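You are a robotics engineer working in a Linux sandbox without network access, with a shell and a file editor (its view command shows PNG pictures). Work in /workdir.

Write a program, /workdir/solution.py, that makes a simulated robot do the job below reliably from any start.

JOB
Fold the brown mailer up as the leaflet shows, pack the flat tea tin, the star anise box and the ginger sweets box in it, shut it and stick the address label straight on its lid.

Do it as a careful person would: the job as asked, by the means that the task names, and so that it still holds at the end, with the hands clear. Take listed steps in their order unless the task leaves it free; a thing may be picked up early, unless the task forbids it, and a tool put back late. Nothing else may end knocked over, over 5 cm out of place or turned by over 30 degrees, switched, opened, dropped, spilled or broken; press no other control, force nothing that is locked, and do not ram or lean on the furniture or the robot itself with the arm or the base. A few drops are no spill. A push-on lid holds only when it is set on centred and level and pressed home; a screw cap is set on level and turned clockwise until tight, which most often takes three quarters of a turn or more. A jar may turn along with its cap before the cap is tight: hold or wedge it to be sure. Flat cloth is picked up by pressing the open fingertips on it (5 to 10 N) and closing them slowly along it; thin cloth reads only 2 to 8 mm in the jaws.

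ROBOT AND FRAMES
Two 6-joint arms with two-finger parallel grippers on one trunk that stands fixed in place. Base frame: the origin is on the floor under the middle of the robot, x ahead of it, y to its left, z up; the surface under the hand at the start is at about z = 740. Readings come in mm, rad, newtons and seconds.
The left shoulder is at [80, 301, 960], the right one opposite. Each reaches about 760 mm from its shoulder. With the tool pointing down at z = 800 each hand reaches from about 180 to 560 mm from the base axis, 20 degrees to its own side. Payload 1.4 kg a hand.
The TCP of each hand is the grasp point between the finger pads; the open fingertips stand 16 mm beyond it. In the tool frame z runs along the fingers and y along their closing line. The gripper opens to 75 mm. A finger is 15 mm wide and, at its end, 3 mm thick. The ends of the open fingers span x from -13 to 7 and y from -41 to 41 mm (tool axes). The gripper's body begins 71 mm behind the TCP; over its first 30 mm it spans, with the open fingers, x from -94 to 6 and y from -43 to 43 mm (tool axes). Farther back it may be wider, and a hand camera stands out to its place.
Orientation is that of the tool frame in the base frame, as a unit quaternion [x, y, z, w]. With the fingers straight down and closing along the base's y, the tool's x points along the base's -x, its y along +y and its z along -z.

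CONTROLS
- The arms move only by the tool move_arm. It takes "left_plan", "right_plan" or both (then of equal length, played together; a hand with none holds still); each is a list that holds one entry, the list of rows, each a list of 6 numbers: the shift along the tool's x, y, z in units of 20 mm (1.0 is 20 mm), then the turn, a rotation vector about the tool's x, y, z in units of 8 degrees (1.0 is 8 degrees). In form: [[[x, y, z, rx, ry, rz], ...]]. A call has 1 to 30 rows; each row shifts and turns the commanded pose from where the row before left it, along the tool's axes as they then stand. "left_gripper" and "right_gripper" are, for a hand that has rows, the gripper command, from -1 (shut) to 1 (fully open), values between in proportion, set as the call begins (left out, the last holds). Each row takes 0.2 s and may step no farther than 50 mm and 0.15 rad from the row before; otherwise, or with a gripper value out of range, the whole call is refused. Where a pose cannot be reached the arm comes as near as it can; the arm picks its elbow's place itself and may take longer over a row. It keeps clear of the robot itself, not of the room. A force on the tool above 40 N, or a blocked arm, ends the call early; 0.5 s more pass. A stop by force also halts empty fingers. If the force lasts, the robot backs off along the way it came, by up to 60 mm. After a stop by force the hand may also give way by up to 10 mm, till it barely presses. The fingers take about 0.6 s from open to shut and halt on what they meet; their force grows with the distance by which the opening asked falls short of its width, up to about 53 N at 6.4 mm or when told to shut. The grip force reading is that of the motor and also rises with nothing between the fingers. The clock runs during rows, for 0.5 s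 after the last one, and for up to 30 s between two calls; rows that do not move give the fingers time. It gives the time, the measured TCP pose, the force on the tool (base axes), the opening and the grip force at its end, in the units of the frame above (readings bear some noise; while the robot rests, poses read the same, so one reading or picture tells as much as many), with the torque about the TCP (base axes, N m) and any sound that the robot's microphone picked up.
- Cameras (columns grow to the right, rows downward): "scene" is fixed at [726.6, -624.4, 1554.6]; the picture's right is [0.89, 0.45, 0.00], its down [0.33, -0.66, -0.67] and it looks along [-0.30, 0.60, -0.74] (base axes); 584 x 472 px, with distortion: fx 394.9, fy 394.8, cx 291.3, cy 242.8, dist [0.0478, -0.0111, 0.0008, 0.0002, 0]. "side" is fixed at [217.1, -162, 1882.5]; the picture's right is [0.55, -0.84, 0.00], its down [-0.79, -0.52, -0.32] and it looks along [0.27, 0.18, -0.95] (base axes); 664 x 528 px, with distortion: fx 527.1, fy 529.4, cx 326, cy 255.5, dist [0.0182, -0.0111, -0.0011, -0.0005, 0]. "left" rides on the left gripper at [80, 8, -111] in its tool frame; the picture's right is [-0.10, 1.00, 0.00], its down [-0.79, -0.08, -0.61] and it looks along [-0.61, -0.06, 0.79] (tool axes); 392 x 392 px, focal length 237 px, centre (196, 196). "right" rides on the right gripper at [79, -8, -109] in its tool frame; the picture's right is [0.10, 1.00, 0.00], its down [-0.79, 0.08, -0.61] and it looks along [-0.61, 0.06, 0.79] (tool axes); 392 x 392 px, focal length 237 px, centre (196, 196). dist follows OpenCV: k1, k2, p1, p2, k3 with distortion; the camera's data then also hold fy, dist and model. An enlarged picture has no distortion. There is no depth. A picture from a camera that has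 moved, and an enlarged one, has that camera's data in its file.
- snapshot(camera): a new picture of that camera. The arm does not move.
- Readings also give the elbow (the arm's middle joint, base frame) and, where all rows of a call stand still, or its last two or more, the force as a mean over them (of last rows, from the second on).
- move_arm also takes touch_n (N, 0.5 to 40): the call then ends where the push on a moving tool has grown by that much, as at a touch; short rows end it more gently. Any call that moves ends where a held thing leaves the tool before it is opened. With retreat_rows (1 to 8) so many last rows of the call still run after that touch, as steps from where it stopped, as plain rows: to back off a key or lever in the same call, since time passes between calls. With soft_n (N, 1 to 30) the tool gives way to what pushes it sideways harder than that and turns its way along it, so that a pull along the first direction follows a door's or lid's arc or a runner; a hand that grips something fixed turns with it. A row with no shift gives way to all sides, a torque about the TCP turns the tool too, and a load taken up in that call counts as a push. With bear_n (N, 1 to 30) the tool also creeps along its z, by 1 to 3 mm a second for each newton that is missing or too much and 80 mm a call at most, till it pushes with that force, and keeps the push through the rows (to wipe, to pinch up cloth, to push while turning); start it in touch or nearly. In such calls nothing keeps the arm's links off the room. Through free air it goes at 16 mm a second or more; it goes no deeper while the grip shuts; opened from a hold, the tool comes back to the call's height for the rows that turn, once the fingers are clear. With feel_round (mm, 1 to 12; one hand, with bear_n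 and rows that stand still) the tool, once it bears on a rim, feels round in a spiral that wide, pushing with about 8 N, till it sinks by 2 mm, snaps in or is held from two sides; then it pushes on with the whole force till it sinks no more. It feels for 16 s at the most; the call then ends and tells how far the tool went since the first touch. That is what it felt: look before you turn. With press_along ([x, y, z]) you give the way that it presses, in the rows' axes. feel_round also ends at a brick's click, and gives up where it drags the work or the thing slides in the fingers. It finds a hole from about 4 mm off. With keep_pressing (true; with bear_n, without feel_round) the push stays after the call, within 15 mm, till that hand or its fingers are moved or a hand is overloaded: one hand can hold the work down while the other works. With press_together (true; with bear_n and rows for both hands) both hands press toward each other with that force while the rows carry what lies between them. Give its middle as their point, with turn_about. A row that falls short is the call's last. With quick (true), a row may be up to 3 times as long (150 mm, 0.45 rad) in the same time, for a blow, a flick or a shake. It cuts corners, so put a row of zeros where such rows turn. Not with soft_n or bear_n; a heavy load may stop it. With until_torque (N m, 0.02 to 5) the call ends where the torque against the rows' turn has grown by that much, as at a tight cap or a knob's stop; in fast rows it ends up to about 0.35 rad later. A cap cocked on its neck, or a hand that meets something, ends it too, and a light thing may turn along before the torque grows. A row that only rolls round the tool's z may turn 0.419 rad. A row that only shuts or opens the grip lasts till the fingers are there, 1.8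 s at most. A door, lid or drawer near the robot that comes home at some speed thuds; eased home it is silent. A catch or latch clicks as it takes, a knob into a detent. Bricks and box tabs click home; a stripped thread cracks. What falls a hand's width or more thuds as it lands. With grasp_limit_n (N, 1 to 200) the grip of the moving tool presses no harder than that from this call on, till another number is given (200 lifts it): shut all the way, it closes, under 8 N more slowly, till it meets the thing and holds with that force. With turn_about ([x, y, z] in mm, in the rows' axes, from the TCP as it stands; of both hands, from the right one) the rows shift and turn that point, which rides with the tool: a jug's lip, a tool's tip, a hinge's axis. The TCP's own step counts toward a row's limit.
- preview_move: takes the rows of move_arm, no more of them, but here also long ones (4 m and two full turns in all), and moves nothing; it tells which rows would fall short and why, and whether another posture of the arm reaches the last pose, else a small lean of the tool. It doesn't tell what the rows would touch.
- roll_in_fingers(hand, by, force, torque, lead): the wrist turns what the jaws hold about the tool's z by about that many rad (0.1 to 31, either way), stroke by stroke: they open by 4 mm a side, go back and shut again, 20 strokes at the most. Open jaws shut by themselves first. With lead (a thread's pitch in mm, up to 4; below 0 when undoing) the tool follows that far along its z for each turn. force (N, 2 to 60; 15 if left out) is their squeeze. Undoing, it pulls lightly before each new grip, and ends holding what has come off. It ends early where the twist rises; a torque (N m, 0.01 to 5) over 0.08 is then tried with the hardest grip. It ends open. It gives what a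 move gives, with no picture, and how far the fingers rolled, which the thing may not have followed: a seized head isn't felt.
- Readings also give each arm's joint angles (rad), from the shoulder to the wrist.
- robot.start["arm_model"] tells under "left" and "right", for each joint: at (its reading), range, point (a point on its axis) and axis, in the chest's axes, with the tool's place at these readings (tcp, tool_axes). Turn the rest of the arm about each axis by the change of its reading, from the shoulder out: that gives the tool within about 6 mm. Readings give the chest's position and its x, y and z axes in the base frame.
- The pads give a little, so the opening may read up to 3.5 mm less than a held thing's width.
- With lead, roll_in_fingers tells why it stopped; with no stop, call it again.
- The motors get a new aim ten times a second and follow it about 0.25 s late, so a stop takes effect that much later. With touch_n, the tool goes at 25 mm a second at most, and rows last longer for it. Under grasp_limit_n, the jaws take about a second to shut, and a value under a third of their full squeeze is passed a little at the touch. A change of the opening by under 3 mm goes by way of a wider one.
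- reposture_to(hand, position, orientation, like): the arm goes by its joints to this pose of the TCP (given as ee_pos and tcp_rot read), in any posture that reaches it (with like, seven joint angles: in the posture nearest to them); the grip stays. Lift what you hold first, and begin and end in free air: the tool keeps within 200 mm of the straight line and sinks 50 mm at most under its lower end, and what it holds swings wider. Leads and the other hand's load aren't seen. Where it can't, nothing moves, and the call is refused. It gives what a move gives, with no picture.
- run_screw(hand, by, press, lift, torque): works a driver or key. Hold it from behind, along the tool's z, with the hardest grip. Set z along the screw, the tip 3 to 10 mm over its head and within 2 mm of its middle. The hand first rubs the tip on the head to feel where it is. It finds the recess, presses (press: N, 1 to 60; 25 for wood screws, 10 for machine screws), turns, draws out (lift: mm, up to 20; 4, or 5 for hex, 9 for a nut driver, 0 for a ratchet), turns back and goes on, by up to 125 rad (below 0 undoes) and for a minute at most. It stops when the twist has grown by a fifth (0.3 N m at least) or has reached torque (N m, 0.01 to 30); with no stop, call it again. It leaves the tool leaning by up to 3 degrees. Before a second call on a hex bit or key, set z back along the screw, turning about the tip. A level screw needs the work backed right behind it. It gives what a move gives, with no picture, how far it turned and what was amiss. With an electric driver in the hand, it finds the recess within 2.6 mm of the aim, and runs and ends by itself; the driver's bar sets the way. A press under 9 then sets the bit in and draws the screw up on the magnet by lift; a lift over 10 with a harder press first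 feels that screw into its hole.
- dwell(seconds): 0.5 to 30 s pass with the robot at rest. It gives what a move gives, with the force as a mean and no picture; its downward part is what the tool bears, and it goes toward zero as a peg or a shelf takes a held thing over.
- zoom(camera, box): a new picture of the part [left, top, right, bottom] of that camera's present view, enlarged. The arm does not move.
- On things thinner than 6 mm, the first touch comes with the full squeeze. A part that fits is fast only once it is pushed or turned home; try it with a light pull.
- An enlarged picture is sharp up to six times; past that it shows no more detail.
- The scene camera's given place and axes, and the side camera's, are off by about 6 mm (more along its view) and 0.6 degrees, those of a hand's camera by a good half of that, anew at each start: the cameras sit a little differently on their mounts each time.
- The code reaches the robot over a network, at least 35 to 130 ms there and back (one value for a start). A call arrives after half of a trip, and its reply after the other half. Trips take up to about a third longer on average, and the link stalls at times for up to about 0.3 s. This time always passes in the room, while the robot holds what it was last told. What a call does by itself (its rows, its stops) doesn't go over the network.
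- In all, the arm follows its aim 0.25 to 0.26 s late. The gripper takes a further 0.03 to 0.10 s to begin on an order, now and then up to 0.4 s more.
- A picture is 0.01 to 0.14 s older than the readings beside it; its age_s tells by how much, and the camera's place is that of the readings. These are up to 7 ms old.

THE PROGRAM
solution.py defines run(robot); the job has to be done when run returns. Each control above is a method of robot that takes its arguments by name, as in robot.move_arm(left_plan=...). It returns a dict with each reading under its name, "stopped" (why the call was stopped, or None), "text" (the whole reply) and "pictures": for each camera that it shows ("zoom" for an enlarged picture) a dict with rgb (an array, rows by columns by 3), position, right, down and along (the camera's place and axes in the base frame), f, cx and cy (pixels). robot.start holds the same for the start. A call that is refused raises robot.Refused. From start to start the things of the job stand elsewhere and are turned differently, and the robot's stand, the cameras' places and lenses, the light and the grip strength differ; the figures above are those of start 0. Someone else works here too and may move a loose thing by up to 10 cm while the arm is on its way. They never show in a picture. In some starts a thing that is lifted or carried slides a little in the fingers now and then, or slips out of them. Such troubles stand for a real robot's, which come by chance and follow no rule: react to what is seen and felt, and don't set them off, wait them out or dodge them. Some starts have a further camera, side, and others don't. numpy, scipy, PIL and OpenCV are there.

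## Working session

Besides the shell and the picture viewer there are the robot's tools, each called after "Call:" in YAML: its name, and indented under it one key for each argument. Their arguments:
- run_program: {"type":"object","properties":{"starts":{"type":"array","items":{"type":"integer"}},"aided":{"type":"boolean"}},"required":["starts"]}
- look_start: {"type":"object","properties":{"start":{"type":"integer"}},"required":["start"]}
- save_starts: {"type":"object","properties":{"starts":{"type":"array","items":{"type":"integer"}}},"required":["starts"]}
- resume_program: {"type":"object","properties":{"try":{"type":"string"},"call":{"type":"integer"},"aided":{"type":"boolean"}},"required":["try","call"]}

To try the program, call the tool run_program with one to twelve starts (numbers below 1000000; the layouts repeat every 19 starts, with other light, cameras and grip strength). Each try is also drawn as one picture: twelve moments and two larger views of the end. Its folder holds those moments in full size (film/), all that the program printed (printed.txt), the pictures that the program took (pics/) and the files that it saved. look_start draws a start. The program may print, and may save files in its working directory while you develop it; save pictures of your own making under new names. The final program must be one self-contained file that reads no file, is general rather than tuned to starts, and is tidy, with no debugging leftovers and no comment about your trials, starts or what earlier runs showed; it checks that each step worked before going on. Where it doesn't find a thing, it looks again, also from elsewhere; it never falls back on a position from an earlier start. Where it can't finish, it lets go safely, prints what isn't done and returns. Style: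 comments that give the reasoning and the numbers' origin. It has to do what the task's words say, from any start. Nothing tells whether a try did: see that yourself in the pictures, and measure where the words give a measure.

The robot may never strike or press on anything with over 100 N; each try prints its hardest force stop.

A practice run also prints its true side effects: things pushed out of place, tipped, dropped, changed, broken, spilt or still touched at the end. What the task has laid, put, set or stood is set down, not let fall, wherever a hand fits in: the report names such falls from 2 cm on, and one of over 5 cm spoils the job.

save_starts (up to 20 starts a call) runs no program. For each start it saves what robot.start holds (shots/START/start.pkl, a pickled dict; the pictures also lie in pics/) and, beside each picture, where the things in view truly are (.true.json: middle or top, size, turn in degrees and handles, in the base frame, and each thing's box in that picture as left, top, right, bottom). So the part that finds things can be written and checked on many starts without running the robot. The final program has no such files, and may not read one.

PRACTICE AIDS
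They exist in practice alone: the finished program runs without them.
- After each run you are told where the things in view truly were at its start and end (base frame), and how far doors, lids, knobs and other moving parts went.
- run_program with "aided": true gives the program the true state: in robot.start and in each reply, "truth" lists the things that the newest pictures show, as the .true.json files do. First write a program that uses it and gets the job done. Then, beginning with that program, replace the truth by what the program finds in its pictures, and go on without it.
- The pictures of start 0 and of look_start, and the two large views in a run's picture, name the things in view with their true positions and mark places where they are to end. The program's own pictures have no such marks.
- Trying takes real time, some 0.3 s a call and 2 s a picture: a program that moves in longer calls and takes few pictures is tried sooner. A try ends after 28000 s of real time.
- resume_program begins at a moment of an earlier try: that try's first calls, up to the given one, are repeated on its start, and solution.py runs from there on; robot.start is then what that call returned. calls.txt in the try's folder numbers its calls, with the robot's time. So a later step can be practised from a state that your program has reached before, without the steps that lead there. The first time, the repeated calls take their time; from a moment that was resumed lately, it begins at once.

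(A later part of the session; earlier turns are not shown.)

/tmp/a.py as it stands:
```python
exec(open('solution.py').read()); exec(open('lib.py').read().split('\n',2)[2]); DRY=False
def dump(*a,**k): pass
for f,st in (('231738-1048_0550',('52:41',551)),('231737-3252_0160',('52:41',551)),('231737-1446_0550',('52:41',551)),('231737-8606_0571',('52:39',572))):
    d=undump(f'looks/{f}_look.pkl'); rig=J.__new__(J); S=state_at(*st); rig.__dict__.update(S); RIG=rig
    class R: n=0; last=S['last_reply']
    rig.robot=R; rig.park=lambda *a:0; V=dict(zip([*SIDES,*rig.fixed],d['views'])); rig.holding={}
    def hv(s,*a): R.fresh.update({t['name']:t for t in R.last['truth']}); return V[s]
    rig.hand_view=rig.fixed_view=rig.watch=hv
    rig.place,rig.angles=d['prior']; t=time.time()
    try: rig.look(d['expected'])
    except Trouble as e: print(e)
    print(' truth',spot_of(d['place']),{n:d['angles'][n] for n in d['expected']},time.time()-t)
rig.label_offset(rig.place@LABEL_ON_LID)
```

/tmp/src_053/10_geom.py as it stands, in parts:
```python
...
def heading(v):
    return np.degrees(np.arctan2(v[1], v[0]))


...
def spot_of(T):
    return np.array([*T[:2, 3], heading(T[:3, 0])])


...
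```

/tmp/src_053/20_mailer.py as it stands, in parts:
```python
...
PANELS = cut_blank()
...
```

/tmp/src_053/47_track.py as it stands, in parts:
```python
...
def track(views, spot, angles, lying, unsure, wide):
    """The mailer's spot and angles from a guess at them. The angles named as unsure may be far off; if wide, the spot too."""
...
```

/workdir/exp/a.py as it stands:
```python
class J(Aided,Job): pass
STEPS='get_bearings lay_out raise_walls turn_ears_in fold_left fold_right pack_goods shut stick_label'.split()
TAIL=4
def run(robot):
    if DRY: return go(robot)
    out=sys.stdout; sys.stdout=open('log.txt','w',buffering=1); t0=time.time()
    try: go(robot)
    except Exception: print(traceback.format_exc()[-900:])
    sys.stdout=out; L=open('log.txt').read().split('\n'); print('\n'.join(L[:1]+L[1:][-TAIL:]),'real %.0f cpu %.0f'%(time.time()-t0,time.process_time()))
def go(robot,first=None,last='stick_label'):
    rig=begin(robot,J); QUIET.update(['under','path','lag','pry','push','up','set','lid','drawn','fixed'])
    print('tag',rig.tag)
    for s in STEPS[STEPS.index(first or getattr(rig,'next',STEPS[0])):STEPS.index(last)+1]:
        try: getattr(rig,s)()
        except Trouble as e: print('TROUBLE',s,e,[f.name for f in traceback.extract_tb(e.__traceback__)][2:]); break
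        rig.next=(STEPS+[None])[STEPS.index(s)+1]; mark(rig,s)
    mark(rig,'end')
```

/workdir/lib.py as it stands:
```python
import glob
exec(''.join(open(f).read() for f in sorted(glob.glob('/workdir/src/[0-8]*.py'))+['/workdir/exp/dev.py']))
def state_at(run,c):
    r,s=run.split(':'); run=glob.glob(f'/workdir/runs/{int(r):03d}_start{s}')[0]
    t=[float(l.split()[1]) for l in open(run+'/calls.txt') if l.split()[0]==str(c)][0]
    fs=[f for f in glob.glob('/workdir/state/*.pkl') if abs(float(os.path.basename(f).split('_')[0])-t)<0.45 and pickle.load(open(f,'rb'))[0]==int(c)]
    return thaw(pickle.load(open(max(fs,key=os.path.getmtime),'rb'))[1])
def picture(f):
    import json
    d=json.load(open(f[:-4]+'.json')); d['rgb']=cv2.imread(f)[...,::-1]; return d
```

Call:
run_program:
  starts: [38,40,41,42,43,47,50,56]
  aided: true

```text
start 38: the program ran to its end; ended at 242 s after 122 calls; force stops 0; side effects: none; picture: runs/053_start38/film.png
truly, at the start (base frame, mm): brown mailer middle [465.0, 142.0, 741.0], turned 118.0 degrees; flat tea tin middle [429.0, 566.0, 748.0], turned 43.0 degrees; brown mailer inside top [461.0, 140.0, 743.0], turned 118.0 degrees; star anise box middle [354.0, 437.0, 748.0], turned 95.0 degrees; ginger sweets box middle [568.0, 418.0, 748.0], turned -177.0 degrees; address label middle [527.0, -213.0, 815.0], turned -126.0 degrees; brown mailer tuck flap middle [222.0, 15.0, 741.0], turned to -0.0 degrees (shut 90.0, open 0.0); brown mailer lid middle [300.0, 56.0, 741.0], turned to -0.0 degrees (shut 90.0, open 0.0); brown mailer right inner wall middle [370.0, 322.0, 741.0], turned to 0.0 degrees (shut 90.0, open 0.0); brown mailer left lid wing middle [350.0, -40.0, 741.0], turned to 0.0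 degrees (shut 90.0, open 0.0); brown mailer right wall top middle [388.0, 289.0, 741.0], turned to 0.0 degrees (shut 90.0, open 0.0); brown mailer right outer wall middle [405.0, 255.0, 741.0], turned to -0.0 degrees (shut 90.0, open 0.0); brown mailer back wall middle [382.0, 99.0, 741.0], turned to -0.0 degrees (shut 90.0, open 0.0); brown mailer right lid wing middle [250.0, 151.0, 741.0], turned to 0.0 degrees (shut 90.0, open 0.0); brown mailer left back ear middle [437.0, -4.0, 741.0], turned to 0.0 degrees (shut 90.0, open 0.0); brown mailer right front ear middle [492.0, 288.0, 741.0], turned to -0.0 degrees (shut 90.0, open 0.0)
truly, at the end (base frame, mm): brown mailer middle [436.0, 202.0, 742.0], turned 144.0 degrees; flat tea tin middle [429.0, 566.0, 748.0], turned 43.0 degrees; brown mailer inside top [433.0, 199.0, 743.0], turned 144.0 degrees; star anise box middle [337.0, 464.0, 748.0], turned 120.0 degrees; ginger sweets box middle [597.0, 446.0, 748.0], turned 105.0 degrees; address label middle [527.0, -213.0, 815.0], turned -126.0 degrees; brown mailer right wall top middle [302.0, 300.0, 742.0], turned to 0.0 degrees (shut 90.0, open 0.0); brown mailer right outer wall middle [332.0, 278.0, 742.0], turned to 0.0 degrees (shut 90.0, open 0.0); brown mailer right inner wall middle [272.0, 322.0, 742.0], turned to -0.0 degrees (shut 90.0, open 0.0); brown mailer right back ear middle [287.0, 197.0, 742.0], turned to 0.1 degrees (shut 90.0, open 0.0); brown mailer tuck flap middle [274.0, -19.0, 742.0], turned to 0.1 degrees (shut 90.0, open 0.0); brown mailer right front ear middle [396.0, 345.0, 742.0], turned to 0.1 degrees (shut 90.0, open 0.0); brown mailer lid middle [326.0, 53.0, 742.0], turned to 0.0 degrees (shut 90.0, open 0.0); brown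 mailer back wall middle [380.0, 127.0, 742.0], turned to -0.0 degrees (shut 90.0, open 0.0); brown mailer right lid wing middle [239.0, 116.0, 742.0], turned to 0.1 degrees (shut 90.0, open 0.0); brown mailer left lid wing middle [413.0, -11.0, 742.0], turned to -0.0 degrees (shut 90.0, open 0.0)
truly, parts that move: brown mailer tuck flap turns from 90 (shut) to 0 (open) degrees: -0 at the start, -0 to 0.1 on the way, 0.1 at the end; brown mailer lid turns from 90 (shut) to 0 (open) degrees: -0 at the start, -0 to -0 on the way, 0 at the end; brown mailer right inner wall turns from 90 (shut) to 0 (open) degrees: 0 at the start, 0 to 0 on the way, -0 at the end; brown mailer left lid wing turns from 90 (shut) to 0 (open) degrees: 0 at the start, 0 to 0 on the way, -0 at the end; brown mailer right wall top turns from 90 (shut) to 0 (open) degrees: 0 at the start, 0 to 0 on the way, 0 at the end; brown mailer right outer wall turns from 90 (shut) to 0 (open) degrees: -0 at the start, -0 to -0 on the way, 0 at the end; brown mailer back wall turns from 90 (shut) to 0 (open) degrees: -0 at the start, -0 to -0 on the way, -0 at the end; brown mailer right lid wing turns from 90 (shut) to 0 (open) degrees: 0 at the start, 0 to 0.1 on the way, 0.1 at the end
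tag 231926-3936
                ~~~~~~~~~^~~~~~~~~~~~~~~~~~~~~~~~~~~~~~~~~~~~~~~~~~~~~~~~
TypeError: can't multiply sequence by non-int of type 'numpy.bool'

 real 310 cpu 22

start 40: the program ran to its end; ended at 263 s after 125 calls; force stops 0; side effects: none; picture: runs/053_start40/film.png
truly, at the start (base frame, mm): brown mailer middle [387.0, 133.0, 741.0], turned -91.0 degrees; flat tea tin middle [520.0, 370.0, 748.0], turned -29.0 degrees; brown mailer inside top [391.0, 133.0, 743.0], turned -91.0 degrees; star anise box middle [628.0, 419.0, 748.0], turned 61.0 degrees; ginger sweets box middle [554.0, 556.0, 748.0], turned 32.0 degrees; address label middle [559.0, -215.0, 815.0], turned -67.0 degrees; brown mailer right front ear middle [293.0, 18.0, 741.0], turned to -0.0 degrees (shut 90.0, open 0.0); brown mailer left inner wall middle [390.0, 337.0, 741.0], turned to 0.0 degrees (shut 90.0, open 0.0); brown mailer left wall top middle [389.0, 299.0, 741.0], turned to 0.0 degrees (shut 90.0, open 0.0); brown mailer left front ear middle [297.0, 251.0, 741.0], turned to -0.0 degrees (shut 90.0, open 0.0); brown mailer left outer wall middle [389.0, 261.0, 741.0], turned to -0.0 degrees (shut 90.0, open 0.0); brown mailer front wall middle [294.0, 135.0, 741.0], turned to -0.0 degrees (shut 90.0, open 0.0); brown mailer right outer wall middle [385.0, 5.0, 741.0], turned to -0.0 degrees (shut 90.0, open 0.0); brown mailer right wall top middle [385.0, -32.0, 741.0], turned to 0.0 degrees (shut 90.0, open 0.0); brown mailer right inner wall middle [384.0, -70.0, 741.0], turned to 0.0 degrees (shut 90.0, open 0.0); brown mailer left back ear middle [481.0, 248.0, 741.0], turned to 0.0 degrees (shut 90.0, open 0.0)
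truly, at the end (base frame, mm): brown mailer middle [422.0, 99.0, 742.0], turned -83.0 degrees; flat tea tin middle [342.0, 439.0, 748.0], turned -63.0 degrees; brown mailer inside top [426.0, 100.0, 743.0], turned -83.0 degrees; star anise box middle [628.0, 419.0, 748.0], turned 61.0 degrees; ginger sweets box middle [462.0, 442.0, 748.0], turned 110.0 degrees; address label middle [559.0, -215.0, 815.0], turned -67.0 degrees; brown mailer right front ear middle [346.0, -28.0, 742.0], turned to 0.0 degrees (shut 90.0, open 0.0); brown mailer left front ear middle [316.0, 203.0, 742.0], turned to 0.0 degrees (shut 90.0, open 0.0); brown mailer left inner wall middle [397.0, 301.0, 742.0], turned to -0.0 degrees (shut 90.0, open 0.0); brown mailer left wall top middle [401.0, 264.0, 742.0], turned to 0.2 degrees (shut 90.0, open 0.0); brown mailer left outer wall middle [406.0, 226.0, 741.0], turned to -0.0 degrees (shut 90.0, open 0.0); brown mailer right wall top middle [444.0, -65.0, 742.0], turned to 0.3 degrees (shut 90.0, open 0.0); brown mailer right outer wall middle [439.0, -28.0, 741.0], turned to -0.0 degrees (shut 90.0, open 0.0); brown mailer right inner wall middle [448.0, -102.0, 742.0], turned to -0.0 degrees (shut 90.0, open 0.0); brown mailer front wall middle [330.0, 88.0, 742.0], turned to 0.1 degrees (shut 90.0, open 0.0); brown mailer left back ear middle [499.0, 227.0, 742.0], turned to 0.0 degrees (shut 90.0, open 0.0)
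truly, parts that move: brown mailer right front ear turns from 90 (shut) to 0 (open) degrees: -0 at the start, -0 to -0 on the way, 0 at the end; brown mailer left inner wall turns from 90 (shut) to 0 (open) degrees: 0 at the start, 0 to 0 on the way, -0 at the end; brown mailer left wall top turns from 90 (shut) to 0 (open) degrees: 0 at the start, 0 to 0.2 on the way, 0.2 at the end; brown mailer left front ear turns from 90 (shut) to 0 (open) degrees: -0 at the start, -0 to -0 on the way, 0 at the end; brown mailer left outer wall turns from 90 (shut) to 0 (open) degrees: -0 at the start, -0 to -0 on the way, -0 at the end; brown mailer front wall turns from 90 (shut) to 0 (open) degrees: -0 at the start, -0 to 0.1 on the way, 0.1 at the end; brown mailer right outer wall turns from 90 (shut) to 0 (open) degrees: -0 at the start, -0 to -0 on the way, -0 at the end; brown mailer right wall top turns from 90 (shut) to 0 (open) degrees: 0 at the start, 0 to 0.3 on the way, 0.3 at the end
tag 231926-6953
                ~~~~~~~~~^~~~~~~~~~~~~~~~~~~~~~~~~~~~~~~~~~~~~~~~~~~~~~~~
TypeError: can't multiply sequence by non-int of type 'numpy.bool'

 real 330 cpu 24

start 41: the program ran to its end; ended at 275 s after 138 calls; force stops 0; side effects: none; picture: runs/053_start41/film.png
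truly, at the start (base frame, mm): brown mailer middle [358.0, -37.0, 741.0], turned -121.0 degrees; flat tea tin middle [669.0, 366.0, 748.0], turned -148.0 degrees; brown mailer inside top [361.0, -39.0, 743.0], turned -121.0 degrees; star anise box middle [335.0, 222.0, 748.0], turned -156.0 degrees; ginger sweets box middle [485.0, 285.0, 748.0], turned -82.0 degrees; address label middle [328.0, -391.0, 815.0], turned -99.0 degrees; brown mailer right outer wall middle [293.0, -147.0, 741.0], turned to -0.0 degrees (shut 90.0, open 0.0); brown mailer right wall top middle [273.0, -180.0, 741.0], turned to 0.0 degrees (shut 90.0, open 0.0); brown mailer right back ear middle [378.0, -184.0, 741.0], turned to 0.0 degrees (shut 90.0, open 0.0); brown mailer right front ear middle [219.0, -90.0, 741.0], turned to -0.0 degrees (shut 90.0, open 0.0); brown mailer right inner wall middle [255.0, -212.0, 741.0], turned to 0.0 degrees (shut 90.0, open 0.0); brown mailer back wall middle [439.0, -85.0, 741.0], turned to -0.0 degrees (shut 90.0, open 0.0); brown mailer front wall middle [278.0, 10.0, 741.0], turned to 0.0 degrees (shut 90.0, open 0.0); brown mailer right lid wing middle [463.0, -225.0, 741.0], turned to 0.0 degrees (shut 90.0, open 0.0); brown mailer lid middle [518.0, -132.0, 741.0], turned to -0.0 degrees (shut 90.0, open 0.0); brown mailer left outer wall middle [423.0, 73.0, 741.0], turned to -0.0 degrees (shut 90.0, open 0.0)
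truly, at the end (base frame, mm): brown mailer middle [377.0, 17.0, 742.0], turned -108.0 degrees; flat tea tin middle [452.0, 464.0, 748.0], turned -68.0 degrees; brown mailer inside top [381.0, 15.0, 743.0], turned -108.0 degrees; star anise box middle [334.0, 447.0, 748.0], turned -64.0 degrees; ginger sweets box middle [533.0, 387.0, 748.0], turned -81.0 degrees; address label middle [328.0, -391.0, 815.0], turned -99.0 degrees; brown mailer right front ear middle [253.0, -65.0, 742.0], turned to 0.0 degrees (shut 90.0, open 0.0); brown mailer right outer wall middle [337.0, -105.0, 742.0], turned to 0.0 degrees (shut 90.0, open 0.0); brown mailer right wall top middle [326.0, -141.0, 742.0], turned to 0.0 degrees (shut 90.0, open 0.0); brown mailer right inner wall middle [314.0, -176.0, 742.0], turned to 0.0 degrees (shut 90.0, open 0.0); brown mailer front wall middle [289.0, 46.0, 742.0], turned to 0.2 degrees (shut 90.0, open 0.0); brown mailer right back ear middle [429.0, -123.0, 742.0], turned to 0.0 degrees (shut 90.0, open 0.0); brown mailer left front ear middle [326.0, 156.0, 742.0], turned to 0.0 degrees (shut 90.0, open 0.0); brown mailer back wall middle [466.0, -13.0, 742.0], turned to 0.0 degrees (shut 90.0, open 0.0); brown mailer left inner wall middle [440.0, 210.0, 742.0], turned to -0.0 degrees (shut 90.0, open 0.0); brown mailer left wall top middle [429.0, 174.0, 742.0], turned to 0.5 degrees (shut 90.0, open 0.0)
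truly, parts that move: brown mailer right outer wall turns from 90 (shut) to 0 (open) degrees: -0 at the start, -0 to -0 on the way, 0 at the end; brown mailer right wall top turns from 90 (shut) to 0 (open) degrees: 0 at the start, 0 to 0 on the way, 0 at the end; brown mailer right back ear turns from 90 (shut) to 0 (open) degrees: 0 at the start, 0 to 0 on the way, 0 at the end; brown mailer right front ear turns from 90 (shut) to 0 (open) degrees: -0 at the start, -0 to -0 on the way, 0 at the end; brown mailer right inner wall turns from 90 (shut) to 0 (open) degrees: 0 at the start, 0 to 0 on the way, 0 at the end; brown mailer back wall turns from 90 (shut) to 0 (open) degrees: -0 at the start, -0 to -0 on the way, 0 at the end; brown mailer front wall turns from 90 (shut) to 0 (open) degrees: 0 at the start, 0 to 0.2 on the way, 0.2 at the end; brown mailer right lid wing turns from 90 (shut) to 0 (open) degrees: 0 at the start, 0 to 0 on the way, 0 at the end
tag 231926-1048
                ~~~~~~~~~^~~~~~~~~~~~~~~~~~~~~~~~~~~~~~~~~~~~~~~~~~~~~~~~
TypeError: can't multiply sequence by non-int of type 'numpy.bool'

 real 339 cpu 25

start 42: the program ran to its end; ended at 260 s after 126 calls; force stops 0; side effects: none; picture: runs/053_start42/film.png
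truly, at the start (base frame, mm): brown mailer middle [428.0, 95.0, 741.0], turned -82.0 degrees; flat tea tin middle [436.0, 382.0, 748.0], turned 7.0 degrees; brown mailer inside top [432.0, 95.0, 743.0], turned -82.0 degrees; star anise box middle [437.0, 534.0, 748.0], turned -7.0 degrees; ginger sweets box middle [537.0, 342.0, 748.0], turned -10.0 degrees; address label middle [394.0, -283.0, 815.0], turned -84.0 degrees; brown mailer right front ear middle [353.0, -33.0, 741.0], turned to -0.0 degrees (shut 90.0, open 0.0); brown mailer front wall middle [336.0, 82.0, 741.0], turned to 0.0 degrees (shut 90.0, open 0.0); brown mailer left inner wall middle [401.0, 296.0, 741.0], turned to 0.0 degrees (shut 90.0, open 0.0); brown mailer left wall top middle [406.0, 259.0, 741.0], turned to 0.0 degrees (shut 90.0, open 0.0); brown mailer right outer wall middle [446.0, -32.0, 741.0], turned to -0.0 degrees (shut 90.0, open 0.0); brown mailer right wall top middle [451.0, -70.0, 741.0], turned to 0.0 degrees (shut 90.0, open 0.0); brown mailer left outer wall middle [411.0, 222.0, 741.0], turned to -0.0 degrees (shut 90.0, open 0.0); brown mailer right inner wall middle [456.0, -107.0, 741.0], turned to 0.0 degrees (shut 90.0, open 0.0); brown mailer left front ear middle [322.0, 198.0, 741.0], turned to -0.0 degrees (shut 90.0, open 0.0); brown mailer left back ear middle [504.0, 222.0, 741.0], turned to 0.0 degrees (shut 90.0, open 0.0)
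truly, at the end (base frame, mm): brown mailer middle [435.0, 83.0, 742.0], turned -81.0 degrees; flat tea tin middle [350.0, 432.0, 748.0], turned 116.0 degrees; brown mailer inside top [439.0, 84.0, 743.0], turned -81.0 degrees; star anise box middle [437.0, 534.0, 748.0], turned -7.0 degrees; ginger sweets box middle [549.0, 368.0, 748.0], turned -81.0 degrees; address label middle [394.0, -283.0, 815.0], turned -84.0 degrees; brown mailer right front ear middle [361.0, -46.0, 742.0], turned to 0.0 degrees (shut 90.0, open 0.0); brown mailer left front ear middle [327.0, 184.0, 742.0], turned to 0.0 degrees (shut 90.0, open 0.0); brown mailer left inner wall middle [405.0, 284.0, 742.0], turned to -0.0 degrees (shut 90.0, open 0.0); brown mailer left wall top middle [410.0, 247.0, 742.0], turned to 0.1 degrees (shut 90.0, open 0.0); brown mailer left outer wall middle [416.0, 210.0, 742.0], turned to -0.0 degrees (shut 90.0, open 0.0); brown mailer right outer wall middle [454.0, -43.0, 742.0], turned to -0.0 degrees (shut 90.0, open 0.0); brown mailer right wall top middle [460.0, -81.0, 742.0], turned to 0.2 degrees (shut 90.0, open 0.0); brown mailer front wall middle [343.0, 69.0, 742.0], turned to 0.0 degrees (shut 90.0, open 0.0); brown mailer right inner wall middle [466.0, -118.0, 742.0], turned to -0.0 degrees (shut 90.0, open 0.0); label feeder middle [432.0, -278.0, 777.0], turned -84.0 degrees
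truly, parts that move: brown mailer right front ear turns from 90 (shut) to 0 (open) degrees: -0 at the start, -0 to -0 on the way, 0 at the end; brown mailer front wall turns from 90 (shut) to 0 (open) degrees: 0 at the start, 0 to 0 on the way, 0 at the end; brown mailer left inner wall turns from 90 (shut) to 0 (open) degrees: 0 at the start, 0 to 0 on the way, -0 at the end; brown mailer left wall top turns from 90 (shut) to 0 (open) degrees: 0 at the start, 0 to 0.1 on the way, 0.1 at the end; brown mailer right outer wall turns from 90 (shut) to 0 (open) degrees: -0 at the start, -0 to -0 on the way, -0 at the end; brown mailer right wall top turns from 90 (shut) to 0 (open) degrees: 0 at the start, 0 to 0.2 on the way, 0.2 at the end; brown mailer left outer wall turns from 90 (shut) to 0 (open) degrees: -0 at the start, -0 to -0 on the way, -0 at the end; brown mailer right inner wall turns from 90 (shut) to 0 (open) degrees: 0 at the start, 0 to 0 on the way, -0 at the end
tag 231926-1479
                ~~~~~~~~~^~~~~~~~~~~~~~~~~~~~~~~~~~~~~~~~~~~~~~~~~~~~~~~~
TypeError: can't multiply sequence by non-int of type 'numpy.bool'

 real 324 cpu 23

start 43: the program ran to its end; ended at 239 s after 121 calls; force stops 0; side effects: none; picture: runs/053_start43/film.png
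truly, at the start (base frame, mm): brown mailer middle [351.0, 77.0, 741.0], turned -101.0 degrees; flat tea tin middle [357.0, 367.0, 748.0], turned 117.0 degrees; brown mailer inside top [355.0, 76.0, 743.0], turned -101.0 degrees; star anise box middle [500.0, 462.0, 748.0], turned 99.0 degrees; ginger sweets box middle [573.0, 297.0, 748.0], turned -51.0 degrees; address label middle [387.0, -320.0, 815.0], turned -79.0 degrees; brown mailer right front ear middle [238.0, -20.0, 741.0], turned to -0.0 degrees (shut 90.0, open 0.0); brown mailer right outer wall middle [327.0, -49.0, 741.0], turned to -0.0 degrees (shut 90.0, open 0.0); brown mailer right wall top middle [319.0, -86.0, 741.0], turned to 0.0 degrees (shut 90.0, open 0.0); brown mailer front wall middle [259.0, 94.0, 741.0], turned to 0.0 degrees (shut 90.0, open 0.0); brown mailer right inner wall middle [312.0, -123.0, 741.0], turned to 0.0 degrees (shut 90.0, open 0.0); brown mailer left front ear middle [283.0, 208.0, 741.0], turned to -0.0 degrees (shut 90.0, open 0.0); brown mailer right back ear middle [419.0, -55.0, 741.0], turned to 0.0 degrees (shut 90.0, open 0.0); brown mailer left wall top middle [383.0, 239.0, 741.0], turned to 0.0 degrees (shut 90.0, open 0.0); brown mailer left inner wall middle [390.0, 276.0, 741.0], turned to 0.0 degrees (shut 90.0, open 0.0); brown mailer left outer wall middle [375.0, 202.0, 741.0], turned to -0.0 degrees (shut 90.0, open 0.0)
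truly, at the end (base frame, mm): brown mailer middle [401.0, 90.0, 742.0], turned -89.0 degrees; flat tea tin middle [342.0, 443.0, 748.0], turned 117.0 degrees; brown mailer inside top [405.0, 91.0, 743.0], turned -89.0 degrees; star anise box middle [500.0, 462.0, 748.0], turned 99.0 degrees; ginger sweets box middle [578.0, 386.0, 748.0], turned -81.0 degrees; address label middle [387.0, -320.0, 815.0], turned -79.0 degrees; brown mailer right front ear middle [311.0, -27.0, 742.0], turned to 0.0 degrees (shut 90.0, open 0.0); brown mailer left front ear middle [307.0, 205.0, 742.0], turned to 0.0 degrees (shut 90.0, open 0.0); brown mailer left wall top middle [399.0, 256.0, 742.0], turned to 0.4 degrees (shut 90.0, open 0.0); brown mailer left inner wall middle [398.0, 294.0, 742.0], turned to -0.0 degrees (shut 90.0, open 0.0); brown mailer right wall top middle [404.0, -75.0, 742.0], turned to 0.2 degrees (shut 90.0, open 0.0); brown mailer right outer wall middle [403.0, -38.0, 742.0], turned to 0.0 degrees (shut 90.0, open 0.0); brown mailer left outer wall middle [399.0, 218.0, 741.0], turned to -0.0 degrees (shut 90.0, open 0.0); brown mailer right inner wall middle [405.0, -113.0, 742.0], turned to -0.0 degrees (shut 90.0, open 0.0); brown mailer front wall middle [308.0, 89.0, 742.0], turned to 0.0 degrees (shut 90.0, open 0.0); brown mailer right back ear middle [495.0, -24.0, 741.0], turned to -0.0 degrees (shut 90.0, open 0.0)
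truly, parts that move: brown mailer right front ear turns from 90 (shut) to 0 (open) degrees: -0 at the start, -0 to -0 on the way, 0 at the end; brown mailer right outer wall turns from 90 (shut) to 0 (open) degrees: -0 at the start, -0 to -0 on the way, 0 at the end; brown mailer right wall top turns from 90 (shut) to 0 (open) degrees: 0 at the start, 0 to 0.2 on the way, 0.2 at the end; brown mailer front wall turns from 90 (shut) to 0 (open) degrees: 0 at the start, 0 to 0 on the way, 0 at the end; brown mailer right inner wall turns from 90 (shut) to 0 (open) degrees: 0 at the start, 0 to 0 on the way, -0 at the end; brown mailer left front ear turns from 90 (shut) to 0 (open) degrees: -0 at the start, -0 to -0 on the way, 0 at the end; brown mailer right back ear turns from 90 (shut) to 0 (open) degrees: 0 at the start, 0 to 0 on the way, -0 at the end; brown mailer left wall top turns from 90 (shut) to 0 (open) degrees: 0 at the start, 0 to 0.4 on the way, 0.4 at the end
tag 231926-6332
                ~~~~~~~~~^~~~~~~~~~~~~~~~~~~~~~~~~~~~~~~~~~~~~~~~~~~~~~~~
TypeError: can't multiply sequence by non-int of type 'numpy.bool'

 real 294 cpu 23

start 47: the program ran to its end; ended at 281 s after 150 calls; force stops 0; side effects: none; picture: runs/053_start47/film.png
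truly, at the start (base frame, mm): brown mailer middle [420.0, -100.0, 741.0], turned -52.0 degrees; flat tea tin middle [385.0, 172.0, 748.0], turned -117.0 degrees; brown mailer inside top [423.0, -98.0, 743.0], turned -52.0 degrees; star anise box middle [449.0, 340.0, 748.0], turned 46.0 degrees; ginger sweets box middle [513.0, 212.0, 748.0], turned 125.0 degrees; address label middle [355.0, -408.0, 815.0], turned -52.0 degrees; brown mailer front wall middle [346.0, -158.0, 741.0], turned to 0.0 degrees (shut 90.0, open 0.0); brown mailer left front ear middle [275.0, -66.0, 741.0], turned to -0.0 degrees (shut 90.0, open 0.0); brown mailer left outer wall middle [341.0, 0.0, 741.0], turned to -0.0 degrees (shut 90.0, open 0.0); brown mailer right front ear middle [419.0, -249.0, 741.0], turned to -0.0 degrees (shut 90.0, open 0.0); brown mailer left wall top middle [317.0, 30.0, 741.0], turned to -0.0 degrees (shut 90.0, open 0.0); brown mailer right outer wall middle [499.0, -201.0, 741.0], turned to -0.0 degrees (shut 90.0, open 0.0); brown mailer left inner wall middle [294.0, 59.0, 741.0], turned to 0.0 degrees (shut 90.0, open 0.0); brown mailer back wall middle [493.0, -42.0, 741.0], turned to -0.0 degrees (shut 90.0, open 0.0); label feeder middle [385.0, -385.0, 777.0], turned -52.0 degrees; brown mailer left back ear middle [420.0, 48.0, 741.0], turned to 0.0 degrees (shut 90.0, open 0.0)
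truly, at the end (base frame, mm): brown mailer middle [415.0, -26.0, 742.0], turned -61.0 degrees; flat tea tin middle [338.0, 440.0, 748.0], turned -64.0 degrees; brown mailer inside top [419.0, -24.0, 743.0], turned -61.0 degrees; star anise box middle [520.0, 382.0, 748.0], turned 100.0 degrees; ginger sweets box middle [439.0, 483.0, 748.0], turned 115.0 degrees; address label middle [355.0, -408.0, 815.0], turned -52.0 degrees; brown mailer front wall middle [333.0, -70.0, 742.0], turned to 0.2 degrees (shut 90.0, open 0.0); brown mailer left front ear middle [279.0, 33.0, 742.0], turned to 0.0 degrees (shut 90.0, open 0.0); brown mailer right front ear middle [390.0, -172.0, 742.0], turned to 0.0 degrees (shut 90.0, open 0.0); brown mailer left inner wall middle [318.0, 153.0, 742.0], turned to 0.0 degrees (shut 90.0, open 0.0); brown mailer left outer wall middle [354.0, 87.0, 742.0], turned to 0.0 degrees (shut 90.0, open 0.0); brown mailer right outer wall middle [477.0, -138.0, 742.0], turned to 0.0 degrees (shut 90.0, open 0.0); brown mailer left wall top middle [336.0, 120.0, 742.0], turned to -0.0 degrees (shut 90.0, open 0.0); brown mailer right wall top middle [495.0, -171.0, 742.0], turned to 0.0 degrees (shut 90.0, open 0.0); brown mailer back wall middle [498.0, 19.0, 742.0], turned to -0.0 degrees (shut 90.0, open 0.0); brown mailer right inner wall middle [512.0, -204.0, 742.0], turned to 0.0 degrees (shut 90.0, open 0.0)
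truly, parts that move: brown mailer front wall turns from 90 (shut) to 0 (open) degrees: 0 at the start, 0 to 0.2 on the way, 0.2 at the end; brown mailer left front ear turns from 90 (shut) to 0 (open) degrees: -0 at the start, -0 to -0 on the way, 0 at the end; brown mailer left outer wall turns from 90 (shut) to 0 (open) degrees: -0 at the start, -0 to -0 on the way, 0 at the end; brown mailer right front ear turns from 90 (shut) to 0 (open) degrees: -0 at the start, -0 to -0 on the way, 0 at the end; brown mailer left wall top turns from 90 (shut) to 0 (open) degrees: -0 at the start, -0 to -0 on the way, -0 at the end; brown mailer right outer wall turns from 90 (shut) to 0 (open) degrees: -0 at the start, -0 to -0 on the way, 0 at the end; brown mailer left inner wall turns from 90 (shut) to 0 (open) degrees: 0 at the start, 0 to 0 on the way, 0 at the end; brown mailer back wall turns from 90 (shut) to 0 (open) degrees: -0 at the start, -0 to -0 on the way, -0 at the end
tag 231926-1553
                ~~~~~~~~~^~~~~~~~~~~~~~~~~~~~~~~~~~~~~~~~~~~~~~~~~~~~~~~~
TypeError: can't multiply sequence by non-int of type 'numpy.bool'

 real 367 cpu 26

start 50: the program ran to its end; ended at 241 s after 121 calls; force stops 0; side effects: none; picture: runs/053_start50/film.png
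truly, at the start (base frame, mm): brown mailer middle [344.0, 92.0, 741.0], turned -97.0 degrees; flat tea tin middle [301.0, 560.0, 748.0], turned -135.0 degrees; brown mailer inside top [348.0, 91.0, 743.0], turned -97.0 degrees; star anise box middle [436.0, 432.0, 748.0], turned 154.0 degrees; ginger sweets box middle [563.0, 283.0, 748.0], turned 60.0 degrees; address label middle [409.0, -266.0, 815.0], turned -65.0 degrees; brown mailer right front ear middle [239.0, -13.0, 741.0], turned to -0.0 degrees (shut 90.0, open 0.0); brown mailer right outer wall middle [329.0, -36.0, 741.0], turned to -0.0 degrees (shut 90.0, open 0.0); brown mailer right wall top middle [325.0, -73.0, 741.0], turned to 0.0 degrees (shut 90.0, open 0.0); brown mailer right inner wall middle [320.0, -110.0, 741.0], turned to 0.0 degrees (shut 90.0, open 0.0); brown mailer front wall middle [252.0, 102.0, 741.0], turned to 0.0 degrees (shut 90.0, open 0.0); brown mailer right back ear middle [422.0, -35.0, 741.0], turned to 0.0 degrees (shut 90.0, open 0.0); brown mailer back wall middle [437.0, 81.0, 741.0], turned to -0.0 degrees (shut 90.0, open 0.0); brown mailer left inner wall middle [368.0, 293.0, 741.0], turned to 0.0 degrees (shut 90.0, open 0.0); brown mailer left wall top middle [364.0, 256.0, 741.0], turned to 0.0 degrees (shut 90.0, open 0.0); brown mailer right lid wing middle [516.0, -37.0, 741.0], turned to 0.0 degrees (shut 90.0, open 0.0)
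truly, at the end (base frame, mm): brown mailer middle [380.0, 132.0, 742.0], turned -90.0 degrees; flat tea tin middle [301.0, 560.0, 748.0], turned -135.0 degrees; brown mailer inside top [384.0, 132.0, 743.0], turned -90.0 degrees; star anise box middle [352.0, 461.0, 748.0], turned 120.0 degrees; ginger sweets box middle [570.0, 401.0, 748.0], turned 102.0 degrees; address label middle [409.0, -266.0, 815.0], turned -65.0 degrees; brown mailer left front ear middle [287.0, 248.0, 742.0], turned to 0.0 degrees (shut 90.0, open 0.0); brown mailer left outer wall middle [379.0, 260.0, 741.0], turned to -0.0 degrees (shut 90.0, open 0.0); brown mailer left wall top middle [379.0, 298.0, 742.0], turned to 0.2 degrees (shut 90.0, open 0.0); brown mailer left inner wall middle [378.0, 335.0, 742.0], turned to -0.0 degrees (shut 90.0, open 0.0); brown mailer right front ear middle [289.0, 15.0, 742.0], turned to 0.0 degrees (shut 90.0, open 0.0); brown mailer right inner wall middle [382.0, -71.0, 742.0], turned to 0.0 degrees (shut 90.0, open 0.0); brown mailer right wall top middle [381.0, -34.0, 742.0], turned to 0.2 degrees (shut 90.0, open 0.0); brown mailer right outer wall middle [381.0, 4.0, 741.0], turned to -0.0 degrees (shut 90.0, open 0.0); brown mailer front wall middle [287.0, 131.0, 742.0], turned to 0.0 degrees (shut 90.0, open 0.0); brown mailer left back ear middle [471.0, 249.0, 742.0], turned to 0.0 degrees (shut 90.0, open 0.0)
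truly, parts that move: brown mailer right front ear turns from 90 (shut) to 0 (open) degrees: -0 at the start, -0 to -0 on the way, 0 at the end; brown mailer right outer wall turns from 90 (shut) to 0 (open) degrees: -0 at the start, -0 to -0 on the way, -0 at the end; brown mailer right wall top turns from 90 (shut) to 0 (open) degrees: 0 at the start, 0 to 0.2 on the way, 0.2 at the end; brown mailer right inner wall turns from 90 (shut) to 0 (open) degrees: 0 at the start, 0 to 0 on the way, 0 at the end; brown mailer front wall turns from 90 (shut) to 0 (open) degrees: 0 at the start, 0 to 0 on the way, 0 at the end; brown mailer right back ear turns from 90 (shut) to 0 (open) degrees: 0 at the start, 0 to 0 on the way, 0 at the end; brown mailer back wall turns from 90 (shut) to 0 (open) degrees: -0 at the start, -0 to -0 on the way, 0 at the end; brown mailer left inner wall turns from 90 (shut) to 0 (open) degrees: 0 at the start, 0 to 0 on the way, -0 at the end
tag 231926-1446
                ~~~~~~~~~^~~~~~~~~~~~~~~~~~~~~~~~~~~~~~~~~~~~~~~~~~~~~~~~
TypeError: can't multiply sequence by non-int of type 'numpy.bool'

 real 311 cpu 22

start 56: the program ran to its end; ended at 235 s after 111 calls; force stops 0; side effects: none; picture: runs/053_start56/film.png
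truly, at the start (base frame, mm): brown mailer middle [496.0, 230.0, 741.0], turned 164.0 degrees; flat tea tin middle [309.0, 488.0, 748.0], turned -35.0 degrees; brown mailer inside top [495.0, 226.0, 743.0], turned 164.0 degrees; star anise box middle [415.0, 584.0, 748.0], turned 31.0 degrees; ginger sweets box middle [548.0, 422.0, 748.0], turned -14.0 degrees; address label middle [504.0, -234.0, 815.0], turned -108.0 degrees; brown mailer right lid wing middle [340.0, 82.0, 741.0], turned to 0.0 degrees (shut 90.0, open 0.0); brown mailer right front ear middle [410.0, 351.0, 741.0], turned to -0.0 degrees (shut 90.0, open 0.0); brown mailer right inner wall middle [301.0, 287.0, 741.0], turned to 0.0 degrees (shut 90.0, open 0.0); brown mailer right wall top middle [337.0, 276.0, 741.0], turned to 0.0 degrees (shut 90.0, open 0.0); brown mailer tuck flap middle [419.0, -33.0, 741.0], turned to -0.0 degrees (shut 90.0, open 0.0); brown mailer right outer wall middle [373.0, 266.0, 741.0], turned to -0.0 degrees (shut 90.0, open 0.0); brown mailer lid middle [444.0, 52.0, 741.0], turned to -0.0 degrees (shut 90.0, open 0.0); brown mailer right back ear middle [358.0, 174.0, 741.0], turned to 0.0 degrees (shut 90.0, open 0.0); brown mailer back wall middle [470.0, 140.0, 741.0], turned to -0.0 degrees (shut 90.0, open 0.0); brown mailer front wall middle [522.0, 319.0, 741.0], turned to 0.0 degrees (shut 90.0, open 0.0)
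truly, at the end (base frame, mm): brown mailer middle [451.0, 295.0, 742.0], turned -172.0 degrees; flat tea tin middle [345.0, 450.0, 748.0], turned -53.0 degrees; brown mailer inside top [452.0, 291.0, 743.0], turned -172.0 degrees; star anise box middle [415.0, 584.0, 748.0], turned 31.0 degrees; ginger sweets box middle [297.0, 607.0, 748.0], turned -39.0 degrees; address label middle [504.0, -234.0, 815.0], turned -108.0 degrees; brown mailer right outer wall middle [324.0, 277.0, 742.0], turned to 0.0 degrees (shut 90.0, open 0.0); brown mailer right front ear middle [323.0, 370.0, 742.0], turned to 0.1 degrees (shut 90.0, open 0.0); brown mailer right wall top middle [287.0, 272.0, 742.0], turned to 0.0 degrees (shut 90.0, open 0.0); brown mailer right inner wall middle [250.0, 267.0, 742.0], turned to 0.0 degrees (shut 90.0, open 0.0); brown mailer right back ear middle [349.0, 188.0, 742.0], turned to 0.1 degrees (shut 90.0, open 0.0); brown mailer front wall middle [438.0, 387.0, 742.0], turned to 0.1 degrees (shut 90.0, open 0.0); brown mailer back wall middle [464.0, 202.0, 742.0], turned to 0.0 degrees (shut 90.0, open 0.0); brown mailer right lid wing middle [371.0, 96.0, 742.0], turned to 0.1 degrees (shut 90.0, open 0.0); brown mailer left front ear middle [553.0, 403.0, 742.0], turned to 0.0 degrees (shut 90.0, open 0.0); brown mailer left outer wall middle [578.0, 313.0, 742.0], turned to 0.1 degrees (shut 90.0, open 0.0)
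truly, parts that move: brown mailer right lid wing turns from 90 (shut) to 0 (open) degrees: 0 at the start, 0 to 0.1 on the way, 0.1 at the end; brown mailer right front ear turns from 90 (shut) to 0 (open) degrees: -0 at the start, -0 to 0.1 on the way, 0.1 at the end; brown mailer right inner wall turns from 90 (shut) to 0 (open) degrees: 0 at the start, 0 to 0 on the way, 0 at the end; brown mailer right wall top turns from 90 (shut) to 0 (open) degrees: 0 at the start, 0 to 0 on the way, 0 at the end; brown mailer tuck flap turns from 90 (shut) to 0 (open) degrees: -0 at the start, -0 to -0 on the way, 0 at the end; brown mailer right outer wall turns from 90 (shut) to 0 (open) degrees: -0 at the start, -0 to -0 on the way, 0 at the end; brown mailer lid turns from 90 (shut) to 0 (open) degrees: -0 at the start, -0 to -0 on the way, -0 at the end; brown mailer right back ear turns from 90 (shut) to 0 (open) degrees: 0 at the start, 0 to 0.1 on the way, 0.1 at the end
tag 231926-3252
                ~~~~~~~~~^~~~~~~~~~~~~~~~~~~~~~~~~~~~~~~~~~~~~~~~~~~~~~~~
TypeError: can't multiply sequence by non-int of type 'numpy.bool'

 real 293 cpu 22
```

```bash
cd /workdir && tail -22 runs/053_start42/log.txt | cut -c1-200 && grep -n '\] \* (\|) \* \[' src/*.py | cut -c1-170; cat tt.py | head -50
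```

```text
#105 gripped: |l tip -231,142,25 err 0,-1,-4 F -0,-1,-2 op 47.2
    found ginger err 3,1,-0 sh 97
  File "solution.py", line 2223, in go
    try: getattr(rig,s)()
         ~~~~~~~~~~~~~~^^
  File "solution.py", line 1543, in lay_out
    self.drag(stop)
    ~~~~~~~~~^^^^^^
  File "solution.py", line 1373, in drag
    self.look()
    ~~~~~~~~~^^
  File "solution.py", line 2192, in look
    super().look(expected,lying)
    ~~~~~~~~~~~~^^^^^^^^^^^^^^^^
  File "solution.py", line 1099, in look
    spot, angles, share = track(views, guess, {**self.angles, **expected}, lying, expected, attempt > 0)
                          ~~~~~^^^^^^^^^^^^^^^^^^^^^^^^^^^^^^^^^^^^^^^^^^^^^^^^^^^^^^^^^^^^^^^^^^^^^^^^^
  File "solution.py", line 818, in track
    for name in ["back"] * (angles["back"] > 30 and "back" not in unsure) + list(unsure) * min(len(unsure), 2):
                ~~~~~~~~~^~~~~~~~~~~~~~~~~~~~~~~~~~~~~~~~~~~~~~~~~~~~~~~~
TypeError: can't multiply sequence by non-int of type 'numpy.bool'

src/45_room.py:47:        self.normals = edges[:, ::-1] * (1, -1) / np.linalg.norm(edges, axis=1, keepdims=True)
src/45_room.py:135:    return block(T, GOODS[name] * (-0.5, -0.5, 0), GOODS[name] * (0.5, 0.5, 1))
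src/47_track.py:32:        beside = across * BESIDE / view.K[0, 0] * ((points - eye) @ view.camera[:3, 2:3])
src/47_track.py:65:        light, warmth, tint = np.mean([self.view.tones_at(lines + s * self.across[:, None, ::-1] * (1, -1)) for s in (-2, 0, 2)], 0)
src/47_track.py:111:    spread = np.r_[20, 20, 10, [1 if "rim" in name else 4 for name in names], 2 * len(views) * [0.4]]
src/47_track.py:143:    for name in ["back"] * (angles["back"] > 30 and "back" not in unsure) + list(unsure) * min(len(unsure), 2):
src/75_lid.py:42:        on_lid = catch[-1][4] * (1, 1, 0)
"""tt.py [-h|-s] files: tracker on dumps; -h hand cams only, -s hand + scene"""
import sys,os; os.environ['OMP_NUM_THREADS']='1'
exec(open('/workdir/lib.py').read()); cv2.setNumThreads(1)
mode=[a for a in sys.argv[1:] if a[0]=='-']; SC={}
def note(l,*a):
    if l=='scan': SC[a[0]]=a[1:]
def usable(d):
    V=d['views']; V=[v for v,h in zip(V,SIDES) if h not in d['holding']]+V[2:2 if '-h' in mode else 3 if '-s' in mode else 9]
    return V
if __name__=='__main__':
  E=[]
  for f in sys.argv[1:]:
    if f[0]=='-': continue
    d=undump(f); V=usable(d)
    if d['who']=='fold_back' or len(d['holding'])==2 or (d['tilt'] or 0)>2: continue
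    P,A=d['prior']; t0=time.time(); SC.clear()
    spot,ang,sh=track(V,(*P[:2,3],heading(P[:3,0])),A,'floor',list(d['expected']))
    D=inverse(d['place'])@laid(spot,{},'floor'); e=np.r_[D[:2,3],heading(D[:3,0])]; E.append(e)
    bad=' '.join(f"{short(n)}={ang[n]:.0f}/{d['angles'][n]:.0f}{'' if n in d['fresh'] else '?'}" for n in ang if abs(ang[n]-d['angles'][n])>(3.5 if 'ear' not in n else 8) or (n in d['expected'] and '-q' not in mode))
    if '-q' not in mode or bad or abs(e).max()>2.5 or sh<.55: print(f[13:-9],d['who'][:6],'prior %.0f/%.0f'%gap(P,d['place']),'err',e,'sh %.2f'%sh,bad,'%.0fs'%(time.time()-t0),flush=True)
  print(len(E),'rms',np.sqrt(np.mean(np.square(E),0)),'mean',np.mean(E,0))
```

```bash
cd /workdir && python3 - <<'E'
import re
p='src/47_track.py'; s=open(p).read()
old='''    for name in ["back"] * (angles["back"] > 30 and "back" not in unsure) + list(unsure) * min(len(unsure), 2):
'''
new='''    loose = ["back"] if angles["back"] > 30 and "back" not in unsure else []
    for name in loose + list(unsure) * min(len(unsure), 2):
'''
assert old in s; open(p,'w').write(s.replace(old,new))
p='tt.py'; s=open(p).read()
s=s.replace("spot,ang,sh=track(V,(*P[:2,3],heading(P[:3,0])),A,'floor',list(d['expected']))","A={**dict.fromkeys(list(PANELS)[1:],0.),**{k:np.float64(v) for k,v in A.items()}}; spot,ang,sh=track(V,spot_of(P),A,d.get('lying','floor'),dict(d['expected']),'-w' in mode)")
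open(p,'w').write(s)
E
./mk.sh exp/a.py; cat lib.py dry.py | cut -c1-260; ls looks | grep look.pkl | wc -l; python3 tt.py $(ls looks/*look.pkl | awk 'NR%40==0')
```

```text
import glob
exec(''.join(open(f).read() for f in sorted(glob.glob('/workdir/src/[0-8]*.py'))+['/workdir/exp/dev.py']))
def state_at(run,c):
    r,s=run.split(':'); run=glob.glob(f'/workdir/runs/{int(r):03d}_start{s}')[0]
    t=[float(l.split()[1]) for l in open(run+'/calls.txt') if l.split()[0]==str(c)][0]
    fs=[f for f in glob.glob('/workdir/state/*.pkl') if abs(float(os.path.basename(f).split('_')[0])-t)<0.45 and pickle.load(open(f,'rb'))[0]==int(c)]
    return thaw(pickle.load(open(max(fs,key=os.path.getmtime),'rb'))[1])
def picture(f):
    import json
    d=json.load(open(f[:-4]+'.json')); d['rgb']=cv2.imread(f)[...,::-1]; return d
"""dry.py RUN[:START] CALL : run solution.py against ideal kinematics from a saved state"""
import sys,re
exec(open('solution.py').read()); DRY=True
t=[float(l.split()[1]) for l in open(glob.glob(f'runs/{int(sys.argv[1].split(":")[0]):03d}_*'+('t'+sys.argv[1].split(":")[1] if ':' in sys.argv[1] else ''))[0]+'/calls.txt') if l.split()[0]==sys.argv[2]][0]
fs=[f for f in glob.glob('state/*.pkl') if abs(float(os.path.basename(f).split('_')[0])-t)<0.45 and pickle.load(open(f,'rb'))[0]==int(sys.argv[2])]
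n,st=pickle.load(open(max(fs,key=os.path.getmtime),'rb')); st=thaw(st)
class Mock:
    class Refused(Exception): pass
    def __init__(s):
        s.T={h:st['arms'][h].read for h in SIDES}; s.op={h:st['arms'][h].opening for h in SIDES}; s.t=t; s.n=n
        s.truth=st['last_reply'].get('truth',[]); s.start=s.reply(); s.T={h:st['arms'][h].aim for h in SIDES}
    def reply(s):
        r={'time':s.t,'text':'time click click','stopped':None,'truth':s.truth,'pictures':{}}
        for h in SIDES: r.update({h+'_ee_pos':s.T[h][:3,3],h+'_tcp_rot':Rotation.from_matrix(s.T[h][:3,:3]).as_quat(),h+'_opening':s.op[h],h+'_force':[0,0,0]})
        return r
    def move_arm(s,**k):
        s.n+=1; w={}
        for i in range(len((k.get('left_plan') or k['right_plan'])[0])):
            for h in SIDES:
                if h+'_plan' in k:
                    r=np.array(k[h+'_plan'][0][i]); assert np.linalg.norm(r[:3])<2.5 and np.linalg.norm(r[3:])<1.074,r
                    s.T[h]=s.T[h]@twist(np.r_[r[:3]*20,np.radians(r[3:]*8)])
                    if h+'_gripper' in k: s.op[h]=round((k[h+'_gripper']+1)*37.5,1)
                    v=joints_for(h,s.T[h])[1]
                    if v<0: w[h+' room']=min(w.get(h+' room',0),round(v,1))
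            s.t+=.2
        if w: print(f'  !! #{s.n}',{a:float(b) for a,b in w.items()})
        s.t+=.6; return s.reply()
    def reposture_to(s,**k): s.n+=1; return s.reply()
    def dwell(s,seconds): s.n+=1; s.t+=seconds; return s.reply()
    def zoom(s,**k): s.n+=1; return {}
t0=time.time(); m=Mock(); run(m); print('dry ok: %d calls, %.0f s, cpu %.0f'%(m.n-n,m.t-t,time.time()-t0))
297
3252_0142 drag prior 24/12 err [-0.   0.   0.1] sh 0.90  1s
5071_0320 carry prior 4/1 err [ 1.1 -0.5 -0. ] sh 0.72 Rliner=6/1 Lwall=13/12 1s
8606_0255 grip_f prior 2/0 err [ 0.1  0.1 -0. ] sh 0.75 front=89/90 2s
1446_0474 grip_f prior 0/0 err [-0.6  0.1  0.3] sh 0.73 front=93/90 2s
3252_0203 drag prior 22/3 err [-0.3  0.6  0.1] sh 0.90  1s
8606_0417 fold_r prior 0/0 err [ 0.2  0.6 -0.1] sh 0.73  2s
1048_0504 crease prior 1/0 err [-0.2 -1.   0. ] sh 0.61 Rwall=86/90 Lwing=84/83? 2s
7 rms [0.5 0.5 0.1] mean [ 0.  -0.   0.1]
```

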